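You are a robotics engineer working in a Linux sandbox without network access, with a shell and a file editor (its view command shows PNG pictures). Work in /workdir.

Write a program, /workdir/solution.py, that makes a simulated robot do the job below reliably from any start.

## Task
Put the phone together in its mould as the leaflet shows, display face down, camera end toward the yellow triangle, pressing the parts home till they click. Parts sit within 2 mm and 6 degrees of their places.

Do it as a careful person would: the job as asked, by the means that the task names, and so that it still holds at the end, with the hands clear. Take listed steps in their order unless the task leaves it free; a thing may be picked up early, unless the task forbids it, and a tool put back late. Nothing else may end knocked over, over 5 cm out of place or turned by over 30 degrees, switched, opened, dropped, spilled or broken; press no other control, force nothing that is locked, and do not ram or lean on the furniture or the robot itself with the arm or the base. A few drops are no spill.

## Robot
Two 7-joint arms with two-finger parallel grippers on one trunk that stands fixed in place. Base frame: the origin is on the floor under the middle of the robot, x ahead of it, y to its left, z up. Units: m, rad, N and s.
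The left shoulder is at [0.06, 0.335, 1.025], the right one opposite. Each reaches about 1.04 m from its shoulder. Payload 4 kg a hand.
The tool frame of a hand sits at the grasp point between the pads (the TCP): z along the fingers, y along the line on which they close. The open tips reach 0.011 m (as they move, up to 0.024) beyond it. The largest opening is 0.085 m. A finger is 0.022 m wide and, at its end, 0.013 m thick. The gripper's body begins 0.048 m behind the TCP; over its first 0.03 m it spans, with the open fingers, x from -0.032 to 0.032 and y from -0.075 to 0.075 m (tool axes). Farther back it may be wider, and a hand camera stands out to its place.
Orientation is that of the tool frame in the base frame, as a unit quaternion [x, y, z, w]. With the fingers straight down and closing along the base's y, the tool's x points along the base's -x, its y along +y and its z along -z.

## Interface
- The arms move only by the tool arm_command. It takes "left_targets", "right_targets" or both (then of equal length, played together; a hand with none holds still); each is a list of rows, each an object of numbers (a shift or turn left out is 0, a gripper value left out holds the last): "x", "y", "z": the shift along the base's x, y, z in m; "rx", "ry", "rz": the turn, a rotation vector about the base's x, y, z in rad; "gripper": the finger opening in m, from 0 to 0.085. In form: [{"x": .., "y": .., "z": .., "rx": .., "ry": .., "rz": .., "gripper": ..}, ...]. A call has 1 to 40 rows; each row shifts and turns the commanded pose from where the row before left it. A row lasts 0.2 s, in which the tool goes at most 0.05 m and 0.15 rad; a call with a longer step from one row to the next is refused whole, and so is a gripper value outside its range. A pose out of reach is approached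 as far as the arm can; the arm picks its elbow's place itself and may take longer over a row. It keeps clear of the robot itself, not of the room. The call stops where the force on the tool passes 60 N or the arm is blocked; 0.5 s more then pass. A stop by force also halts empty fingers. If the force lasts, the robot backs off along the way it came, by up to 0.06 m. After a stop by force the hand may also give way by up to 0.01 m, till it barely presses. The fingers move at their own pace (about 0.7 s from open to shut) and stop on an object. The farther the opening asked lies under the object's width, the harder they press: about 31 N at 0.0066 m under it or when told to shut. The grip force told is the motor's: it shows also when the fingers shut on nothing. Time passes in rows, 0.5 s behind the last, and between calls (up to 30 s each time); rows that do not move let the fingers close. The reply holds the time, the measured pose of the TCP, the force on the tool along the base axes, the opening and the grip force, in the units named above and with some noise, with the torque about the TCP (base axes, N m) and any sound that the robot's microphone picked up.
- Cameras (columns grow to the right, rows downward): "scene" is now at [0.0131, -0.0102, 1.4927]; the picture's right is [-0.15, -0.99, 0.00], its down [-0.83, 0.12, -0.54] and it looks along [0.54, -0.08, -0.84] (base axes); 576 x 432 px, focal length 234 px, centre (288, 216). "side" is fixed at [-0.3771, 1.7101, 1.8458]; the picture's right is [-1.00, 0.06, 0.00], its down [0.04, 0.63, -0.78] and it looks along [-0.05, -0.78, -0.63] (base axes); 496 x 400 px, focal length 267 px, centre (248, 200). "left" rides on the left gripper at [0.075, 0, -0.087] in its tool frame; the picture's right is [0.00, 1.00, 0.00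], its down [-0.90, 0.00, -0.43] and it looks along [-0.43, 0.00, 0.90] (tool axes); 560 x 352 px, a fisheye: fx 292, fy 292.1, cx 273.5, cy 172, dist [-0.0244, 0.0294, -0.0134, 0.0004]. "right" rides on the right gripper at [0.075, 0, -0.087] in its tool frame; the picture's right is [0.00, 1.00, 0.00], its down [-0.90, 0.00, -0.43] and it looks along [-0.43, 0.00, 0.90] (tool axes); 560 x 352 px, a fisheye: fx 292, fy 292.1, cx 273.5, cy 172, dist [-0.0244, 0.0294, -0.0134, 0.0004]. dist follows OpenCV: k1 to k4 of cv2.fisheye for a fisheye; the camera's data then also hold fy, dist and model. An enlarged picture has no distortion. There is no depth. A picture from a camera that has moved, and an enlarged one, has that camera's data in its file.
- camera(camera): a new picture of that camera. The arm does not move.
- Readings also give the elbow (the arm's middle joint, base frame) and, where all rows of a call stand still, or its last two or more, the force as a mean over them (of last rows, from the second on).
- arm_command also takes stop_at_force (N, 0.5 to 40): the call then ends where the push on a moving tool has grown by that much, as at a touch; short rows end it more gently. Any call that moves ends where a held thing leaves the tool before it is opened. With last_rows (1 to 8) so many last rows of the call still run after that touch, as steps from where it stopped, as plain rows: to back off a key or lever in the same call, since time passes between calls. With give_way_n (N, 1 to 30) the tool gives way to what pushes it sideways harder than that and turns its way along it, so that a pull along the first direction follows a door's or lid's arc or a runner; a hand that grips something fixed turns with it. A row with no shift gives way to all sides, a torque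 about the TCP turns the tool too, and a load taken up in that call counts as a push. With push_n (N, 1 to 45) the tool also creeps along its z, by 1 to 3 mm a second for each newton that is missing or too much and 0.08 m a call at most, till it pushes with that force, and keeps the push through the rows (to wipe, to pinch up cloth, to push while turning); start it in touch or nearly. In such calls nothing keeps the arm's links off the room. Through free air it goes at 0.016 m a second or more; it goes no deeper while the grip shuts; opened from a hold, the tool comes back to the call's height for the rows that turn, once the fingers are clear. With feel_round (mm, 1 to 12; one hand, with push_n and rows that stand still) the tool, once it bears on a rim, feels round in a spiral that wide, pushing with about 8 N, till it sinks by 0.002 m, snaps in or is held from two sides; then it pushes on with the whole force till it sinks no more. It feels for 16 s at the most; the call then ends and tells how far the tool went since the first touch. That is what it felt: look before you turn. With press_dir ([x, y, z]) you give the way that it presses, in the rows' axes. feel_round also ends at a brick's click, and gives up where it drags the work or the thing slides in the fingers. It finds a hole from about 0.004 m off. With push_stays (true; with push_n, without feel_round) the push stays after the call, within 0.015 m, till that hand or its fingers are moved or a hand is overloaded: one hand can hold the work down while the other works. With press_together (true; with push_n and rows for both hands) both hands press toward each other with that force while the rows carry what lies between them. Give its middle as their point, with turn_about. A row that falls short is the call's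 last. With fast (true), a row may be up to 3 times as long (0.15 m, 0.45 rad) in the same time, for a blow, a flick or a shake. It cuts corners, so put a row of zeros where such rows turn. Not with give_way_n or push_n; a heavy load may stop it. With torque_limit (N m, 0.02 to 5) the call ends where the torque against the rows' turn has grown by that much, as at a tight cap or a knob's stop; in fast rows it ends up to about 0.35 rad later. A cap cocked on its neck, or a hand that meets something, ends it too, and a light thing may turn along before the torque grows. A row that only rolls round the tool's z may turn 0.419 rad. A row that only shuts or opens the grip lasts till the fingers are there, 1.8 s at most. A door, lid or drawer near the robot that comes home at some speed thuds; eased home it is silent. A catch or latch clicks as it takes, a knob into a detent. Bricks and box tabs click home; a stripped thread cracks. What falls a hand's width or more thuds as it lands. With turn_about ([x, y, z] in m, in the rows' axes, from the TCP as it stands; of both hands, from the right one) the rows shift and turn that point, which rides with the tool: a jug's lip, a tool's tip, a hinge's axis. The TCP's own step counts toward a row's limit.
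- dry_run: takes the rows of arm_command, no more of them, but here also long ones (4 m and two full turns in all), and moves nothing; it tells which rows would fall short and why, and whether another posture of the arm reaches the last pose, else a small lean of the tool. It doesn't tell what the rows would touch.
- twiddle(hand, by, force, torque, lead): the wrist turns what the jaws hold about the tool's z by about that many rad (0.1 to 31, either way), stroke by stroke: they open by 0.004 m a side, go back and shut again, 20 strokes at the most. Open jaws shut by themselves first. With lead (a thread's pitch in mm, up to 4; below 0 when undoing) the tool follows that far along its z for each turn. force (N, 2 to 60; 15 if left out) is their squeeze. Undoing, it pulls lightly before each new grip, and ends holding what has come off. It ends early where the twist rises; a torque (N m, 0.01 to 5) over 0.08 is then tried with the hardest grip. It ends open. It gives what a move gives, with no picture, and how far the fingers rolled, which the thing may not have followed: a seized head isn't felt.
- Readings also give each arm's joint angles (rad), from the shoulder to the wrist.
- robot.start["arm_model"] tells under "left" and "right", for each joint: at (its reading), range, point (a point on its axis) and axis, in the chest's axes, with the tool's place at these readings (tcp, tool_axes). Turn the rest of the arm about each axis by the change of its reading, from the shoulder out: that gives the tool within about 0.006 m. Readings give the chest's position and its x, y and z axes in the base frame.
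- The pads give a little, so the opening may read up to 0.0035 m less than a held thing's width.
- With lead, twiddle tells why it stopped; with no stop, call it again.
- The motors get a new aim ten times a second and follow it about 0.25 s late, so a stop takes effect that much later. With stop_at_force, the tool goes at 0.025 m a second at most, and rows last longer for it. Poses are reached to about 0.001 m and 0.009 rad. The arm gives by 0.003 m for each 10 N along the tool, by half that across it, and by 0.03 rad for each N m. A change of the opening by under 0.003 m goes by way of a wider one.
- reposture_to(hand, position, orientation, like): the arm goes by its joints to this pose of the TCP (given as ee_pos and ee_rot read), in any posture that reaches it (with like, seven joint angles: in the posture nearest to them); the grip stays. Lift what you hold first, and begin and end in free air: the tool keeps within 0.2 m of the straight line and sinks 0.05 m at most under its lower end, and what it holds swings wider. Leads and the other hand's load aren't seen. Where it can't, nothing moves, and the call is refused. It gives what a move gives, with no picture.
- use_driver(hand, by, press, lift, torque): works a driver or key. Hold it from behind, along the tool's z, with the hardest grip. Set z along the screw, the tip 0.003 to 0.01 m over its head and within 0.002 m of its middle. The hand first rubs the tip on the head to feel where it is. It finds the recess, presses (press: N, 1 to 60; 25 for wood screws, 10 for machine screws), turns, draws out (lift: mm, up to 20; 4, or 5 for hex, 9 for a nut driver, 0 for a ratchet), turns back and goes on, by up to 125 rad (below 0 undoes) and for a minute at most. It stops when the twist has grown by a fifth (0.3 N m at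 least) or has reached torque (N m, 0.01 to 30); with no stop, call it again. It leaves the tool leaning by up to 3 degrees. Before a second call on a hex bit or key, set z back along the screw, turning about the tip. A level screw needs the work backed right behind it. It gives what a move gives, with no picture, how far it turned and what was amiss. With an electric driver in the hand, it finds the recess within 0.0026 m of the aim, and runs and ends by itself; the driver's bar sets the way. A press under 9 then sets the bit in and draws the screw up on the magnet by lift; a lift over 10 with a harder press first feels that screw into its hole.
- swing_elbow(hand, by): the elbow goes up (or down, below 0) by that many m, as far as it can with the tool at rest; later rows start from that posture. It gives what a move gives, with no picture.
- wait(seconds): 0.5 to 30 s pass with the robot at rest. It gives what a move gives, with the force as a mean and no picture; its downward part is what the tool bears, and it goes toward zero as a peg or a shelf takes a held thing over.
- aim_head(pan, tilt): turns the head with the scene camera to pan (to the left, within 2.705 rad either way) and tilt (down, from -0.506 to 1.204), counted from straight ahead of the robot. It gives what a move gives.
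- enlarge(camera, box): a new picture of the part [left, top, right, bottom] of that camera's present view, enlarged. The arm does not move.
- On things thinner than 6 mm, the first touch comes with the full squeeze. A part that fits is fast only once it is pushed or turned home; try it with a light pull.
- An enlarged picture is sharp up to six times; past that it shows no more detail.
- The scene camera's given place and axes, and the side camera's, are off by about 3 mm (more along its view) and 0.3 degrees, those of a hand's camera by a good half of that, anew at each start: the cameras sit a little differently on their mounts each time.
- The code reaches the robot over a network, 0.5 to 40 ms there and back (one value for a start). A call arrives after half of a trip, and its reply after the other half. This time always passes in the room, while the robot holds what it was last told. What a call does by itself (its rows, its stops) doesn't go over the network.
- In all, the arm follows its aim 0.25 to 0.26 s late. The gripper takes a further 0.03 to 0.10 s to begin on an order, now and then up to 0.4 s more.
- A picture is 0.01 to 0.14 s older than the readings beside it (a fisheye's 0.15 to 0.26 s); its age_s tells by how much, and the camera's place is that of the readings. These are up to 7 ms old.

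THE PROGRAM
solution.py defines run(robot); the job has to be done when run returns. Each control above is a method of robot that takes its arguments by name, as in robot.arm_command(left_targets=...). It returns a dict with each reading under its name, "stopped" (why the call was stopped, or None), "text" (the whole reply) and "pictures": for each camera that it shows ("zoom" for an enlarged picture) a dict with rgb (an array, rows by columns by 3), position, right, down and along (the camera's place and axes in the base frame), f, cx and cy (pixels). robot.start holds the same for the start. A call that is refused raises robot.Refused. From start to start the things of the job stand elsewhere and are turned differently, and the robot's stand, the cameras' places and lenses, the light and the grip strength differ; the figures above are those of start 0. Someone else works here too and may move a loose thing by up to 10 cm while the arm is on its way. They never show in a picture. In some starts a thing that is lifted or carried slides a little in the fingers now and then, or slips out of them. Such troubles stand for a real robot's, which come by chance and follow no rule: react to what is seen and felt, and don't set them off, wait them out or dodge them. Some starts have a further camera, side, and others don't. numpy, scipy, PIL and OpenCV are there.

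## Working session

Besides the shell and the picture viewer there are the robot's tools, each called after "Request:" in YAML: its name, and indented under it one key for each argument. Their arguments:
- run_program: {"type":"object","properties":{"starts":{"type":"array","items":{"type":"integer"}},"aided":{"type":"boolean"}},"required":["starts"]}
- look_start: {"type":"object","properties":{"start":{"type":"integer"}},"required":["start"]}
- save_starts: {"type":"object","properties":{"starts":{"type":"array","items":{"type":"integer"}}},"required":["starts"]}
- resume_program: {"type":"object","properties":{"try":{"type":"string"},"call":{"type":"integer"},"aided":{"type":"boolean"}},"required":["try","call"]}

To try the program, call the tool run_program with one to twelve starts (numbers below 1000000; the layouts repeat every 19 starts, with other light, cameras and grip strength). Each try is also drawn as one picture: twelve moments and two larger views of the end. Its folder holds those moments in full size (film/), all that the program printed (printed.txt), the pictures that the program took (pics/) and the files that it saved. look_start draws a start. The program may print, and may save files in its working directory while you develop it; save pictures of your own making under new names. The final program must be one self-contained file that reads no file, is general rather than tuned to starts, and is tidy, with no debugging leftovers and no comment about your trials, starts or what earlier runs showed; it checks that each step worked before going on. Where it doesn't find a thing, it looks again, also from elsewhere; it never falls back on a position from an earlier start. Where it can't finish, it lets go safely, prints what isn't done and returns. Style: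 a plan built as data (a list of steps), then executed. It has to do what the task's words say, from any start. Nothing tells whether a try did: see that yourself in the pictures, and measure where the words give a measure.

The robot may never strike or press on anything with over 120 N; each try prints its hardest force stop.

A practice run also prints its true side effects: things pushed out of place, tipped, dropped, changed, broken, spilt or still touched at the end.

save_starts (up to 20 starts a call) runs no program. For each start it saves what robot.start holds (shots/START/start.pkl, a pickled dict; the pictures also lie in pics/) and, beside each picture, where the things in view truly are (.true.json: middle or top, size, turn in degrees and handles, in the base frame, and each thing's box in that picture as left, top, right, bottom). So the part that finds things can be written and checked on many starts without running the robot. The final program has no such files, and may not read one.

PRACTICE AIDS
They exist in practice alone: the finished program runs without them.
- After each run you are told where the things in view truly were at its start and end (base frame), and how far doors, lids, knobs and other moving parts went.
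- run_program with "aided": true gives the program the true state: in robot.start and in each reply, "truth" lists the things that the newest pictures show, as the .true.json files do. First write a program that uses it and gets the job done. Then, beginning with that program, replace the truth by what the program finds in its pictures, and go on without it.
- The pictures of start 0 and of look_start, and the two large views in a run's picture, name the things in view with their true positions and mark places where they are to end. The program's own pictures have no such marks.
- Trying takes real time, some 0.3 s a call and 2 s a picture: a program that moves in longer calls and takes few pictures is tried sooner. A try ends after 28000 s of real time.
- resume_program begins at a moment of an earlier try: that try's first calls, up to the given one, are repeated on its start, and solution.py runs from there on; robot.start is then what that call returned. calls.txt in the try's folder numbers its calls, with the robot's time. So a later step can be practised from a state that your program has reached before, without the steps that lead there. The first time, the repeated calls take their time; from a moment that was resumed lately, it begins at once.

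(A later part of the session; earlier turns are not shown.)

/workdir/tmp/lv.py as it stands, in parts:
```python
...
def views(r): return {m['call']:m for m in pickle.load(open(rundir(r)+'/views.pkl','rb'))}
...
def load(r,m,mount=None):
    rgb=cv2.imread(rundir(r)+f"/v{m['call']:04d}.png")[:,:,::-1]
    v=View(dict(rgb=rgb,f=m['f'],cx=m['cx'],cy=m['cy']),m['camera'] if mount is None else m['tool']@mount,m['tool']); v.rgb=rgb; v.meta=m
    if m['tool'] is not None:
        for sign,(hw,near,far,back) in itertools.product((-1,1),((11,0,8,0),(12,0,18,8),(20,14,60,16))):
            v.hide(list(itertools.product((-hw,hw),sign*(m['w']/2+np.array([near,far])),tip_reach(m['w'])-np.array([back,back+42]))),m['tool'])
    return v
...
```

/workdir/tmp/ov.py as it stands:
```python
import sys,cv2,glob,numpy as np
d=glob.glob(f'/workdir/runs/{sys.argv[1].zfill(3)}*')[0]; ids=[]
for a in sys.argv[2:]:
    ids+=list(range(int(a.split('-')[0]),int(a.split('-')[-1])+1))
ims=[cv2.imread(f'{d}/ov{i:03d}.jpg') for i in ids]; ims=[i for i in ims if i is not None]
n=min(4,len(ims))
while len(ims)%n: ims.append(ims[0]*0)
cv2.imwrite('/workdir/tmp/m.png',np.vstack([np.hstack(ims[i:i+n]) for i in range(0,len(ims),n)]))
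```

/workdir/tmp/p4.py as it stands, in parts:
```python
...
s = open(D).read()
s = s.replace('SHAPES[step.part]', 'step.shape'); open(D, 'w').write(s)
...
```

View /workdir/tmp/m.png

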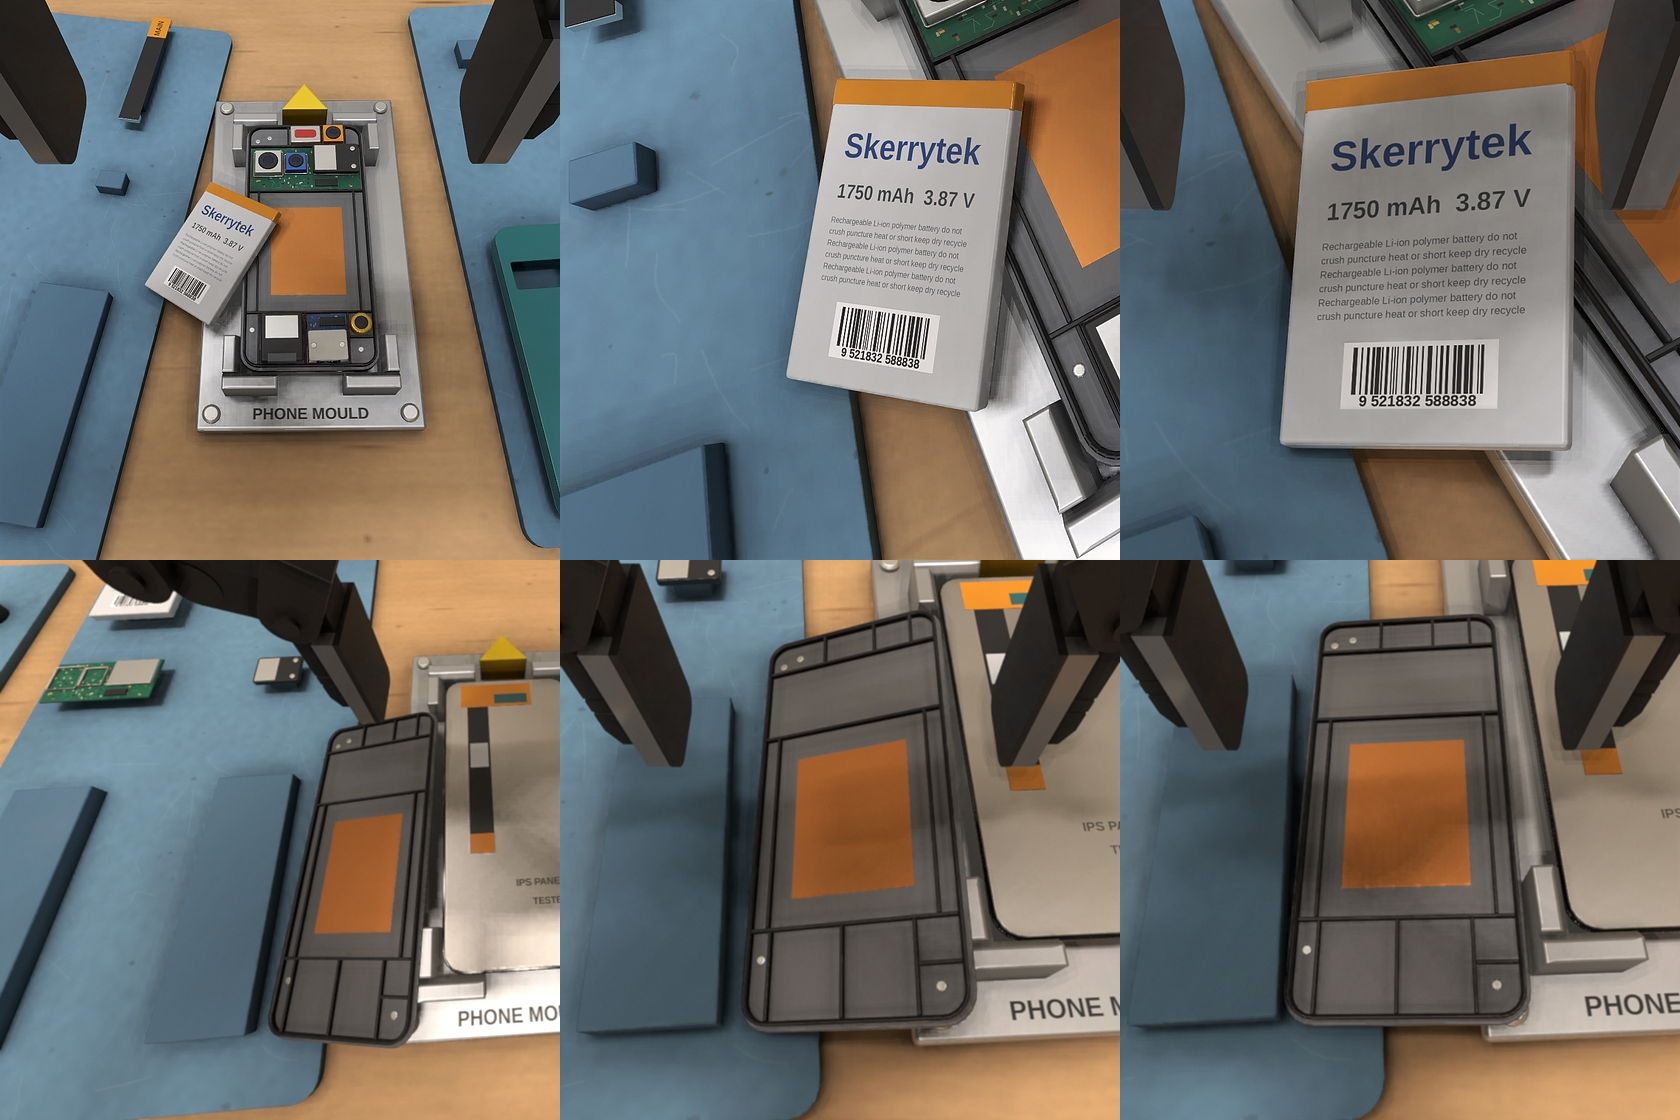

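```bash
cd /workdir; for f in runs/0[3-5]*/log.txt; do awk -v f=$f '/^== [0-9]+ /{s=$0} /== sabotage/{s=$0} /held thing left/{print f, s, $1, $5,$6}' $f; done | cut -c1-150; grep -h "FOUND" runs/049_start27/log.txt | head -5; grep -n "FOUND\|slipped" runs/036_start15/log.txt | head -30; ls runs | tail -32 | tr '\n' ' '
```

```text
runs/033_start0/log.txt == 12 battery (call 806) [823] row 4
runs/036_start15/log.txt == 1 middle frame (call 140) [161] row 5
runs/036_start15/log.txt == 12 battery (call 938) [966] row 7
runs/036_start15/log.txt == 13 link cable (call 1034) [1053] row 3
runs/038_start0/log.txt  [133] row 3
runs/038_start0/log.txt  [150] row 3
runs/038_start0/log.txt  [173] row 3
runs/038_start0/log.txt  [197] row 3
runs/039_start0/log.txt  [237] row 3
runs/039_start0/log.txt  [258] row 3
runs/039_start0/log.txt  [279] row 3
runs/039_start0/log.txt  [326] row 3
runs/040_start0/log.txt  [186] row 1
runs/043_start23/log.txt == 10 loudspeaker (call 1229) [1244] row 6
runs/043_start23/log.txt == 12 battery (call 1797) [1937] 'stopped in
runs/046_start26/log.txt == 12 battery (call 769) [789] row 4
runs/047_start0/log.txt  [266] row 1
runs/049_start27/log.txt == 1 middle frame (call 144) [162] row 4
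runs/051_start35/log.txt == 1 middle frame (call 184) [202] row 5
runs/051_start37/log.txt == 12 battery (call 763) [784] row 6
  [100] find(9): FOUND roll 0.0 spin 0.0 [-204.52  -67.13   -5.  ] [-0.   -0.   -1.06]
  [152] find(8): FOUND roll 0.0 spin 0.0 [-114.32  -68.93   -5.  ] [ 0.    0.   -0.87]
  [175] find(11): FOUND roll 0.0 spin 0.0 [-119.05  -67.5    -5.  ] [ 0.    0.   -0.83]
  [238] find(8): FOUND roll 0.0 spin 0.0 [194.32 -48.4   -5.  ] [-0.   -0.    5.04]
  [301] find(6): FOUND roll 0.0 spin 0.0 [198.42 -96.48  -5.  ] [0.   0.   4.65]
86:middle frame: it slipped out of the fingers
485:battery: it slipped out of the fingers
537:link cable: it slipped out of the fingers
037_start0 037_start2 038_start0 038_start2 039_start0 039_start2 040_start0 041_start0 042_start0 043_start22 043_start23 044_start22 046_start22 046_start24 046_start25 046_start26 047_start0 047_start2 048_start0 048_start2 049_start27 049_start28 049_start29 049_start30 050_start0 050_start2 051_start31 051_start32 051_start33 051_start35 051_start36 051_start37 
```

```bash
cd /workdir; python3 - <<'EOF'
import pickle, numpy as np
np.set_printoptions(precision=0, suppress=True, linewidth=200)
import glob
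for d in sorted(glob.glob('runs/0[45][169]_start*')):
    try: s=pickle.load(open(d+'/state1.pkl','rb'))
    except Exception as e: continue
    h=s['homes']; yaw=lambda f: np.degrees(np.arctan2(f[1,0],f[0,0]))
    print(d[5:], s['moulds']['left'][:2,3], *[f"{n[:6]} {h[n][:2,3]} {yaw(h[n]):.0f}" for n in ('display','middle frame','battery','back') if n in h])
EOF
cat tmp/t24.py; cat tmp/t23.py
```

```text
046_start22 [505. -65.] displa [-201.  -79.] -1 middle [-111.  -81.] -1 batter [-199.  104.] -0 back [107. -32.] 0
046_start24 [555. -65.] displa [-211.  -60.] -6 middle [-121.  -69.] -5 batter [-193.  124.] -5 back [132. -60.] 20
046_start25 [505.  85.] displa [-213.  -73.] -0 middle [-123.  -72.] -0 batter [-212.  112.] -0 back [114. -44.] -1
046_start26 [505.  85.] displa [-189.  -63.] -3 middle [-100.  -67.] -3 batter [-180.  122.] -3 back [119. -68.] 20
049_start27 [505.  35.] displa [-205.  -67.] -1 middle [-114.  -69.] -1 batter [-201.  117.] -1 back [105. -60.] 5
049_start28 [555. -65.] displa [-206.  -28.] -3 middle [-116.  -33.] -3 batter [-197.  156.] -3 back [110. -26.] -3
049_start29 [555.  35.] displa [-199.  -63.] -3 middle [-109.  -67.] -3 batter [-189.  122.] -3 back [118. -40.] 7
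049_start30 [505.  35.] displa [-216.  -57.] -3 middle [-126.  -61.] -3 batter [-207.  128.] -3 back [ 99. -42.] -1
051_start31 [605. -65.] displa [-193.  -63.] 4 middle [-103.  -56.] 4 batter [-206.  122.] 4 back [108. -34.] 5
051_start32 [455. -65.] displa [-209.  -38.] -11 middle [-120.  -54.] -10 batter [-176.  143.] -10 back [112. -44.] -2
051_start33 [505.  35.] displa [-211.  -60.] -1 middle [-120.  -60.] -1 batter [-208.  125.] -1 back [ 96. -33.] -0
051_start35 [555.  35.] displa [-206.  -31.] 1 middle [-115.  -30.] 1 batter [-209.  152.] 1 back [ 98. -33.] -2
051_start36 [455.  85.] displa [-219.  -79.] -1 middle [-129.  -81.] -1 batter [-216.  104.] -0 back [117. -45.] -2
051_start37 [505.  35.] displa [-207.  -56.] -9 middle [-118.  -71.] -9 batter [-178.  125.] -9 back [122. -58.] 4
exec(open('/workdir/tmp/lv.py').read())
class R: pass
r=R(); r.start=pickle.load(open('/workdir/shots/0/start.pkl','rb'))
rng=np.random.default_rng(0)
names=sys.argv[1:] or [p.part for p in PLAN]
for k,st in enumerate(PLAN):
  if st.part not in names: continue
  res=[]
  for run in ('049_start28','049_start27','049_start29'):
    w=Work(r); s=state(run,2); w.moulds,w.homes,w.mats,w.play=s['moulds'],s['homes'],[Prism(*p) for p in s['mats']],s['play']
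    w.play.update({n:np.eye(4) for n in SEATS}); w.built=['mould']+[p.part for p in PLAN[:k]]
    home=w.homes[st.part]; w.hand=w.hands[int(home[0,3]>0)]; things=w.clutter(st); n=0
    for _ in range(400):
        u=rng.random(); p=home[:2,3]*(1-u)+np.array(st.seat[:2])*u+rng.normal(0,14,2); T=pose(*p,0,rng.normal(0,0.3))
        c=carry(T,bounds(st.shape)); z=highest(things,c); zs=[highest(things,carry(T,at_height(outline(-1,1,-1,1)+q[:2]*0.6,0))) for q in bounds(st.shape)[::2]]
        if z-min(zs)>1.6: continue
        T=raised(T,z)
        try: W=w.ways(st,w.mould@T); ok=max(x.bite for x in W[:4])>=BITE
        except Trouble: ok=False
        if not ok:
            t0=time.time(); sh=max(w.shoves(st,w.mould@T),key=lambda s:s.worth,default=None); print("    ",p.round(),round(z),round(np.degrees(yaw_of(T))),sh and (round(sh.worth,1),(inverse(w.mould)[:3,:3]@sh.shift).round()),f"{time.time()-t0:.0f}s",flush=True)
        res.append((ok,*p.round(),round(z),round(np.degrees(yaw_of(T))))); n+=1
        if n>=12: break
  print(st.part,sum(x[0] for x in res),'/',len(res),[tuple(int(v) for v in x[1:]) for x in res if not x[0]][:8],flush=True)
exec(open('/workdir/tmp/lv.py').read())
class R: pass
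r=R(); r.start=pickle.load(open('/workdir/shots/0/start.pkl','rb'))
w=Work(r); s=state('049_start28',2); w.moulds,w.homes,w.mats,w.play=s['moulds'],s['homes'],[Prism(*p) for p in s['mats']],s['play']
w.play.update({n:np.eye(4) for n in SEATS}); S={p.part:p for p in PLAN}
def show(name,k,T,hand=1):
    w.hand=w.hands[hand]; st=([S[name]]+list(S[name].tumbles()))[k]; t=time.time(); W=w.ways(st,w.mould@T)
    print(name,k,T[:3,3],f'{time.time()-t:.1f}s')
    for x in W[:3]: print('    ',f'{x.worth:.1f} b{x.bite:.1f}',x.grip.along,np.array(x.grip[1:]),f'hd {np.degrees(w.hand.heading(x.tool)):.0f} tilt {np.pi-tilt_of(x.tool):.2f}', x.grip is st.grip)
w.built=['mould','display','middle frame']
show('selfie camera',2,pose(204.9,-26.6,-13,np.radians(87.6)))
show('charging board',0,pose(41,14,-10.8,np.radians(8)))
show('charging board',0,pose(41,14,-10.8,np.radians(80)))
show('charging board',0,pose(150,-8,-13,0))
show('lens cover',1,pose(179,41,-13,np.radians(-152)))
show('lens cover',1,pose(179,41,-13,np.radians(80)))
show('main board',0,pose(-150,45,-13,0),0)
show('main board',0,pose(-62,0,-18,np.radians(-85)),0)
show('main board',0,pose(-150,45,-13,np.radians(30)),0)
show('display',0,pose(-300,0,-18,0.1),0)
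for n in S: 
    h=int(w.homes[n][0,3]>0); show(n,0,w.homes[n],h) if n in('display','link cable','charging board','lens cover') else 0
```

```bash
cd /workdir; cat tmp/lv.py; python3 - <<'EOF'
import pickle, glob, numpy as np
for d in sorted(glob.glob('runs/0[345]*_start*')):
    try: V=pickle.load(open(d+'/views.pkl','rb'))
    except Exception: continue
    out=[]
    for k,v in enumerate(V):
        f=[x for x in v['fits'] if x[0]=='inspect']
        if f:
            best=max(f,key=lambda x:x[4]); tl=max(np.degrees(np.arccos(np.clip(x[3][2,2],-1,1))) for x in f if x[4]>=best[4]-0.02)
            if (tl>4 or best[4]<0.55) and best[1]!='tumbled': out.append(f"{best[1][:7]}@{v['call']}:{best[4]:.2f}/{tl:.0f}")
    if out: print(d[5:],' '.join(out))
EOF
```

```text
import sys,pickle,glob,time
exec(''.join(open(f'/workdir/src/{n}.py').read() for n in ('a_models','b_vision','c_arm','d_job')))
np.set_printoptions(precision=2,suppress=True,linewidth=200)
_t=open('/workdir/tmp/tv.py').read(); exec(_t[_t.index('def overlay'):_t.index('ALIAS')])
def rundir(r): return glob.glob(f'/workdir/runs/{str(r).zfill(3)}*')[0]
def views(r): return {m['call']:m for m in pickle.load(open(rundir(r)+'/views.pkl','rb'))}
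def state(r,k): return pickle.load(open(rundir(r)+f'/state{k}.pkl','rb'))
def load(r,m,mount=None):
    rgb=cv2.imread(rundir(r)+f"/v{m['call']:04d}.png")[:,:,::-1]
    v=View(dict(rgb=rgb,f=m['f'],cx=m['cx'],cy=m['cy']),m['camera'] if mount is None else m['tool']@mount,m['tool']); v.rgb=rgb; v.meta=m
    if m['tool'] is not None:
        for sign,(hw,near,far,back) in itertools.product((-1,1),((11,0,8,0),(12,0,18,8),(20,14,60,16))):
            v.hide(list(itertools.product((-hw,hw),sign*(m['w']/2+np.array([near,far])),tip_reach(m['w'])-np.array([back,back+42]))),m['tool'])
    return v
def ortho(v,frame,z,box,ppm,grid=True,gain=1):
    xs=np.arange(box[0],box[1],1/ppm); ys=np.arange(box[3],box[2],-1/ppm)
    P=np.stack(np.broadcast_arrays(xs[None],ys[:,None],z),-1); px=v.project(P,frame).astype(np.float32)
    im=cv2.remap(np.ascontiguousarray(v.rgb[:,:,::-1]),px,None,cv2.INTER_CUBIC); im=np.clip(im*float(gain),0,255).astype(np.uint8)
    if grid:
        for x in range(int(np.ceil(box[0])),int(box[1])+1):
            u=int(round((x-box[0])*ppm)); cv2.line(im,(u,0),(u,10 if x%5==0 else 4),(0,255,255))
            if x%5==0: cv2.putText(im,str(x),(u-8,22),0,0.4,(0,255,255))
        for y in range(int(np.ceil(box[2])),int(box[3])+1):
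            u=int(round((box[3]-y)*ppm)); cv2.line(im,(0,u),(10 if y%5==0 else 4,u),(0,255,255))
            if y%5==0: cv2.putText(im,str(y),(12,u+4),0,0.4,(0,255,255))
    return im
034_start1 link ca@976:0.13/3 link ca@1014:0.12/0 link ca@1055:0.12/0
036_start15 middle @181:0.70/9 battery@979:0.83/14
043_start23 main bo@491:0.79/4 main ca@712:0.92/7 battery@1853:0.72/18 back@2269:0.58/16 lens co@2373:0.34/16 lens co@2386:0.30/1 lens co@2398:0.35/20 lens co@2420:0.30/15 lens co@2433:0.22/4 lens co@2445:0.32/9 lens co@2480:0.31/16 lens co@2533:0.23/7
048_start0 main bo@225:0.76/12 board c@312:0.29/4
048_start2 chargin@769:0.16/42 chargin@782:0.18/41 loudspe@982:0.88/9
049_start28 selfie @235:0.18/39 selfie @291:0.18/38
050_start0 main bo@253:0.82/10 board c@570:0.26/4 board c@582:0.27/10 board c@588:0.24/3
050_start2 main bo@575:0.68/25 main bo@608:0.76/25 main bo@639:0.77/24 main bo@658:0.77/26 main bo@692:0.72/24 main bo@723:0.70/34
051_start35 middle @223:0.70/19 middle @251:0.66/18 middle @287:0.69/18 middle @321:0.64/5 middle @349:0.70/4 middle @382:0.68/4 middle @410:0.67/4 middle @439:0.66/5 middle @472:0.68/5 middle @501:0.70/4 middle @533:0.68/5
051_start36 back@1174:0.44/1 back@1185:0.51/1
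051_start37 battery@806:0.30/4 battery@824:0.28/5 battery@850:0.29/4 battery@868:0.27/5 battery@909:0.31/5 battery@923:0.15/12 battery@937:0.31/2 battery@972:0.27/3 battery@986:0.40/3 battery@1000:0.24/0
```

```bash
cd /workdir; for s in 31 32 33 36 37; do echo $s $(grep "== done" runs/051_start$s/log.txt | awk '{print $(NF-2)}' | tr '\n' ' '); done; grep -h "inspect back" runs/04[69]*/log.txt runs/051*/log.txt | awk '{print $4}' | tr '\n' ' '; echo; awk '/== 14 back/{p=1} /== done back/{p=0} p' runs/051_start36/log.txt | cut -c1-170 | head -60; for p in display "middle frame" selfie earpiece "main board" wide "main camera" "board cover" vibration charging loudsp port battery link lens; do echo "$p: $(grep -h "inspect $p" runs/04[69]*/log.txt runs/051_start3[1236]/log.txt | grep -o "s=[0-9.]*" | cut -c3- | sort -n | head -6 | tr '\n' ' ')"; done
```

```text
31 49 64 82 51 65 55 49 66 65 67 46 68 91 65 48 69
32 68 58 88 66 43 52 49 56 51 83 45 49 78 45 48 55
33 61 48 89 51 47 47 55 56 50 48 51 67 58 48 61 49
36 55 57 110 122 52 80 70 50 105 52 72 60 66 124 62 68
37 47 49 88 58 49 52 56 60 56 50 59 50 237
s=0.52 s=0.55 s=0.67 s=0.54 s=0.55 s=0.66 s=0.67 s=0.81 s=0.63 s=0.67 s=0.68 s=0.67 s=0.79 s=0.59 s=0.59 s=0.70 s=0.61 s=0.62 s=0.80 s=0.77 s=0.85 s=0.64 s=0.71 s=0.65 s=0.79 s=0.57 s=0.66 s=0.79 s=0.39 s=0.44 s=0.40 s=0.51 
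== 14 back (call 1165)
    ov308 locate back s=0.25 at [117.45 -45.94  -5.  ] deg [-0.    0.   -2.69] moved [ 0.29 -0.1  -0.  ]
      score 0.85
    ov309 locate back s=0.62 at [116.94 -46.13  -5.  ] deg [-0.   -0.   -2.25] moved [-0.09 -0.21  0.  ]
      score 0.77
      tri z -4.7 gap 0.5
    ov310 locate back s=0.71 at [116.74 -46.56  -4.66] deg [-0.   -0.   -2.65] moved [-0.19  0.18  0.  ]
      score 0.77
    ov311 inspect back s=0.39 at [117.02 -46.45  -4.59] deg [ 0.   -0.   -2.22] moved [ 0.08 -0.1   0.07]
    ov312 inspect back s=0.44 at [117.02 -46.34  -5.08] deg [ 0.59  0.33 -2.28] moved [0.08 0.03 0.58]
back: its edges do not fit the pictures
    likeliest [(0.8, (116, -43)), (0.77, (116, -43)), (0.74, (116, -43)), (0.72, (116, -43)), (0.22, (118, -45))] 1s
    ov313 locate back s=0.23 at [117.22 -46.05  -5.  ] deg [-0.    0.   -2.64] moved [ 0.33 -0.55 -0.  ]
      score 0.84
    ov314 locate back s=0.23 at [116.74 -45.52  -5.  ] deg [ -0.    0.  178.1] moved [-0.23  0.04 -0.  ]
      score 0.65
    ov315 locate back s=0.60 at [117.   -46.13  -5.  ] deg [-0.    0.   -2.24] moved [ 0.19 -0.09  0.  ]
      score 0.78
    ov316 locate back s=0.45 at [117.   -45.73  -5.  ] deg [ -0.     0.   177.39] moved [0.16 0.35 0.  ]
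      score 0.64
      tri z -4.9 gap 0.2
    ov317 locate back s=0.61 at [117.01 -46.28  -4.87] deg [-0.    0.   -2.25] moved [0.02 0.33 0.  ]
      score 0.78
    ov318 locate display s=0.01 at [118.74 -39.95  -4.87] deg [ -0.     0.   100.95] moved [0.68 0.02 0.  ]
      score 0.18
    ov319 locate middle frame s=0.11 at [120.88 -46.93  -4.87] deg [ -0.     0.   177.23] moved [ 0.09 -0.05 -0.  ]
      score 0.02
    ov320 inspect back s=0.40 at [117.   -46.38  -4.71] deg [ 0.    0.   -2.39] moved [ 0.01 -0.17  0.16]
    ov321 inspect back s=0.51 at [117.14 -45.92  -5.75] deg [ 1.02  0.21 -2.3 ] moved [0.13 0.3  0.11]
  [1185] find(20): FOUND roll 0.0 spin 0.0 [117.14 -45.92  -5.75] [ 1.02  0.21 -2.3 ]
  [1185] ways(0): WAYS 4.2 b4.9 x [ 0  0  2 60  0  5] tilt 0.02 | 3.0 b8.9 x [-0.  0. -2. 60.  0.  5.] tilt 0.02 | 3.0 b8.9 x [-0. -3. -2. 60.  0.  5.] tilt 0.02
  [1195] settle(7): 0.0 miss [-0.5  -0.13  0.04] [-4. -2.  0.] tips [117.03 -45.49  -1.71] w=68.0 gf=0.0 F=[0.4 0.1 0. ]
  [1196] grip(1): tips [117.01 -45.36  -3.77] w=60.1 gf=9.0 F=[-1.1 -0.1 -0.6]
    ov322 in_hand back s=0.39 at [116.25 -46.49  26.16] deg [ 1.02  0.24 -2.38] moved [-0.73  0.09  0.01]
    ov323 in_hand back s=0.33 at [116.14 -48.11  26.13] deg [ 1.02  0.22 -2.41] moved [-0.37  0.07  0.  ]
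    route [116.97 -46.61] [] [-0.61  0.45]
    ov324 in_hand back s=0.53 at [-1.81 -0.13 12.67] deg [-0.35 -0.31  0.25] moved [-0.52  0.04  0.01]
    ov325 in_hand back s=0.54 at [-1.93  0.05 12.68] deg [-0.35  0.37  0.11] moved [-0.24  0.22  0.02]
    ov326 register middle frame s=0.00 at [-0.61  0.45  2.5 ] deg [-0.   -0.   -0.15] moved [ 0. -0.  0.]
  [1204] drop_of(0): 1.80
  [1206] settle(1): 0.0 miss [-0.12 -0.1  -0.36] [2. 4. 1.] tips [-0.19  1.11  7.63] w=60.1 gf=9.0 F=[0.  0.1 0. ]
    ov327 in_hand back s=0.56 at [-0.81  1.18  5.88] deg [ 0.23 -0.03 -0.15] moved [-0.    0.5   0.02]
    ov328 in_hand back s=0.61 at [-0.8   1.14  5.88] deg [ 0.23  0.47 -0.16] moved [0.01 0.06 0.02]
    ov329 register middle frame s=0.00 at [-0.61  0.45  2.5 ] deg [-0.   -0.   -0.15] moved [ 0. -0.  0.]
  [1208] drop_of(0): 1.80
  [1210] settle(2): 0.0 miss [ 0.22  0.09 -0.28] [2. 2. 0.] tips [0.   0.27 7.53] w=60.1 gf=8.1 F=[0.4 0.7 1.7]
    ov330 in_hand back s=0.59 at [-0.41  0.42  5.59] deg [ 0.23  0.05 -0.12] moved [-0.03  0.25  0.01]
    ov331 in_hand back s=0.63 at [-0.39  0.28  5.6 ] deg [ 0.23  0.5  -0.12] moved [-0.02  0.51  0.01]
    ov332 register middle frame s=0.00 at [-0.61  0.45  2.5 ] deg [-0.   -0.   -0.15] moved [ 0. -0.  0.]
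  [1213] grip(1): tips [ 0.07 -0.04  7.54] w=61.8 gf=0.0 F=[-0.1 -0.6  0.4]
  [1217] grip(1): tips [-0.28  0.82 22.24] w=0.0 gf=18.8 F=[-0.9 -0.3  0.4]
  [1219] settle(1): 0.0 miss [ 0.47 -0.03 -0.04] [ 8.  0. -4.] tips [-0.64 -0.02 13.44] w=0.0 gf=18.8 F=[ 0.1 -0.3 -0.9]
  [1223] arm_command ['heard: snap']
  [1223] bear(4): clicks 1 12.6/0 11.4/2 11.4/2 10.3/4 tips [-0.94 -0.02 10.34] w=0.0 gf=15.2 F=[-1.3  0.5  4.1]
  [1224] press(10): PROUD 0.02
    ov333 register middle frame s=0.00 at [-0.61  0.45  2.5 ] deg [-0.   -0.   -0.15] moved [ 0. -0.  0.]
    ov334 examine back s=0.63 at [-0.31  0.39  3.5 ] deg [ 0.09 -0.01  0.04] moved [-0.07 -0.05 -0.  ]
  [1227] examine(3): LIES [ 0.3  -0.05 -0.  ] deg [ 0.09 -0.01  0.19]
  TRUTH []
display: 0.60 0.62 0.63 0.64 0.64 0.65 
middle frame: 0.63 0.64 0.66 0.67 0.69 0.69 
selfie: 0.11 0.13 0.18 0.18 0.63 0.82 
earpiece: 0.78 0.79 0.81 0.82 0.85 0.85 
main board: 0.68 0.68 0.69 0.71 0.74 0.76 
wide: 0.54 0.64 0.70 0.79 0.86 0.89 
main camera: 0.91 0.92 0.92 0.94 0.94 0.94 
board cover: 0.60 0.62 0.78 0.84 0.85 0.87 
vibration: 0.86 0.87 0.95 0.95 0.96 0.96 
charging: 0.67 0.68 0.68 0.72 0.75 0.76 
loudsp: 0.75 0.78 0.79 0.82 0.82 0.84 
port: 0.72 0.73 0.77 0.77 0.78 0.79 
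battery: 0.73 0.74 0.77 0.79 0.81 0.82 
link: 0.80 0.81 0.82 0.83 0.84 0.84 
lens: 0.76 0.82 0.83 0.85 0.86 0.86 
```

```bash
cd /workdir; rm -f tmp/m.png; python3 tmp/ov.py 051_start36 308 309 311 313 322 324 330 334; awk '/== 3 earpiece/{p=1} /== done earpiece/{p=0} p' runs/051_start36/log.txt | grep -v "score\|locate" | cut -c1-170 | head -60
```

```text
== 3 earpiece (call 312)
      tri z -5.1 gap 0.4
    ov102 inspect earpiece s=0.81 at [205.05 -94.18  -4.55] deg [ 0.   -0.   -2.62] moved [-0.25 -0.04  0.54]
    ov103 inspect earpiece s=0.99 at [205.25 -94.14  -5.  ] deg [-0.   -0.   -2.41] moved [-0.07  0.05  0.  ]
  [318] find(6): FOUND roll 0.0 spin 0.0 [205.25 -94.14  -5.  ] [-0.   -0.   -2.41]
  [318] ways(0): WAYS 4.2 b3.4 y [-3.   0.   0.6 10.   0.   5. ] tilt 0.00 | 3.0 b6.0 x [-0.  0. -2. 15.  0.  5.] tilt 0.00 | 3.0 b6.0 y [-0.  0. -2. 10.  0.  5.] tilt 0.
  [323] settle(3): 0.0 miss [-0.13 -0.15  0.17] [3. 3. 2.] tips [202.11 -93.89   1.4 ] w=18.0 gf=0.1 F=[0.5 0.2 0.6]
  [326] settle(2): 0.0 miss [-0.09  0.12 -0.13] [ 6. -3.  2.] tips [202.37 -93.93  -4.2 ] w=18.0 gf=0.1 F=[-0.1 -0.1 -0.2]
  [327] grip(1): tips [202.47 -94.03  -4.27] w=10.4 gf=9.4 F=[ 0.6 -1.1 -0.4]
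    ov104 in_hand earpiece s=0.94 at [205.18 -93.94  23.3 ] deg [-0.92  0.11 -2.53] moved [0.25 0.45 0.  ]
    ov105 in_hand earpiece s=0.85 at [205.21 -93.88  23.29] deg [-0.47  0.09 -2.53] moved [-0.12  0.12 -0.  ]
    route [205.18 -93.94] [[168.  38.]] [ 0.1  55.78]
    ov106 in_hand earpiece s=0.85 at [-1.87 56.29 12.49] deg [-0.44  0.25  0.15] moved [-0.19  0.06 -0.  ]
    ov107 in_hand earpiece s=0.86 at [-1.87 56.33 12.49] deg [0.07 0.25 0.15] moved [-0.19 -0.3  -0.  ]
    ov108 register middle frame s=0.81 at [0.38 0.59 2.5 ] deg [ 0.   -0.    0.03] moved [0.37 0.01 0.  ]
  [336] drop_of(0): 1.85
  [345] settle(8): 0.0 miss [-0.15 -0.21  0.25] [-0.  1.  2.] tips [-2.7  56.22  5.83] w=10.4 gf=9.2 F=[ 0.9 -0.7 -0.2]
    ov109 in_hand earpiece s=0.85 at [ 0.17 56.62  4.9 ] deg [-0.33  0.08 -0.08] moved [-0.07 -0.01 -0.  ]
    ov110 register middle frame s=0.66 at [-0.44  0.53  2.5 ] deg [ 0.   -0.    0.12] moved [-0.03 -0.06  0.  ]
  [347] drop_of(0): 1.87
  [358] settle(11): 0.0 miss [-0.14 -0.04  0.07] [ 0.  3. -1.] tips [-3.37 56.16  6.03] w=10.2 gf=9.5 F=[ 0.7 -0.1  0.3]
    ov111 in_hand earpiece s=0.90 at [-0.6  56.68  5.3 ] deg [-0.17  0.07  0.17] moved [-0.    0.01 -0.  ]
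    ov112 register middle frame s=0.71 at [0.01 0.51 2.5 ] deg [ 0.   -0.    0.17] moved [ 0.05 -0.02  0.  ]
  [360] drop_of(0): 1.89
  [370] settle(10): 0.0 miss [ 0.14 -0.3   0.18] [ 4. -6.  0.] tips [-3.23 55.85  5.93] w=10.2 gf=9.1 F=[0. 0. 0.]
    ov113 in_hand earpiece s=0.90 at [-0.56 56.37  5.22] deg [-0.54 -0.18  0.18] moved [-0.    0.01 -0.  ]
    ov114 register middle frame s=0.78 at [0.33 0.73 2.5 ] deg [ 0.   -0.    0.31] moved [-0.07 -0.18  0.  ]
  [372] drop_of(0): 1.90
  [376] settle(4): 0.0 miss [-0.05 -0.23  0.19] [ 2. -1.  2.] tips [-2.97 56.26  5.93] w=10.2 gf=9.1 F=[0.1 0.6 0.1]
    ov115 in_hand earpiece s=0.89 at [-0.2  56.88  5.31] deg [-0.24 -0.03  0.19] moved [-0.  0. -0.]
    ov116 register middle frame s=0.69 at [0.48 0.58 2.5 ] deg [ 0.   -0.    0.35] moved [ 0.15 -0.16  0.  ]
  [379] grip(1): tips [-2.23 56.49  6.12] w=11.7 gf=0.0 F=[ 0.1 -0.3 -0.9]
  [383] grip(1): tips [-2.57 56.65 18.94] w=0.0 gf=19.8 F=[-0.5  0.1  0.6]
  [384] settle(0): 0.0 miss [0.17 0.15 0.11] [-1.  4.  5.] tips [-2.71 56.39 10.54] w=0.0 gf=20.5 F=[-0.8 -1.1  0.5]
  [389] bear(5): clicks 0 9.4/0 9.1/3 9.3/4 9.2/5 9.0/7 tips [-3.11 56.53  9.04] w=0.0 gf=15.3 F=[-1.4 -0.7  7.1]
  [390] press(10): PROUD 1.53
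    ov117 register middle frame s=0.82 at [0.86 0.56 2.5 ] deg [ 0.   -0.    0.15] moved [ 0.39 -0.02  0.  ]
    ov118 examine earpiece s=0.92 at [-1.02 56.62  4.28] deg [-1.    5.76 -1.34] moved [-0.37  0.04  0.15]
  [396] examine(6): LIES [-1.74  0.07  0.78] deg [-0.99  5.76 -1.49]
  [410] settle(12): 0.0 miss [-0.15 -0.29 -0.33] [-1.  4.  2.] tips [-4.31 56.7   6.33] w=14.3 gf=0.0 F=[-0.6 -0.6  0.7]
  [411] grip(1): tips [-4.31 56.6   6.12] w=10.5 gf=4.6 F=[-0.6  0.3 -0.8]
  [414] drag(3): tips [-2.28 56.66  6.53] w=10.2 gf=4.8 F=[-0.2  2.5  0. ]
  [415] grip(1): tips [-0.98 56.95  6.12] w=11.9 gf=0.1 F=[ 0.1 -0.4  0.3]
  [416] centre(20): CENTRED
  [419] grip(1): tips [-2.74 56.62 19.84] w=0.0 gf=20.2 F=[0.  0.8 1.3]
  [422] settle(2): 0.0 miss [-0.1   0.24  0.01] [-3. -6. -4.] tips [-2.04 56.65 10.64] w=0.0 gf=20.5 F=[-0.3  0.4 -0.1]
  [430] bear(8): clicks 0 9.5/1 8.3/1 7.2/0 7.0/3 6.9/5 6.9/7 6.8/8 6.8/11 tips [-2.48 56.68  6.84] w=0.0 gf=14.5 F=[-2.6 -1.5 10.6]
  [431] press(15): PROUD -0.60
    ov119 register middle frame s=0.84 at [0.88 0.66 2.5 ] deg [ 0.   -0.    0.18] moved [0.41 0.1  0.  ]
    ov120 examine earpiece s=1.00 at [ 0.72 56.87  3.5 ] deg [-0.   -0.61  0.42] moved [-0.   -0.06  0.  ]
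  [434] examine(3): LIES [0.01 0.21 0.  ] deg [-0.   -0.61  0.24]
  TRUTH []
```

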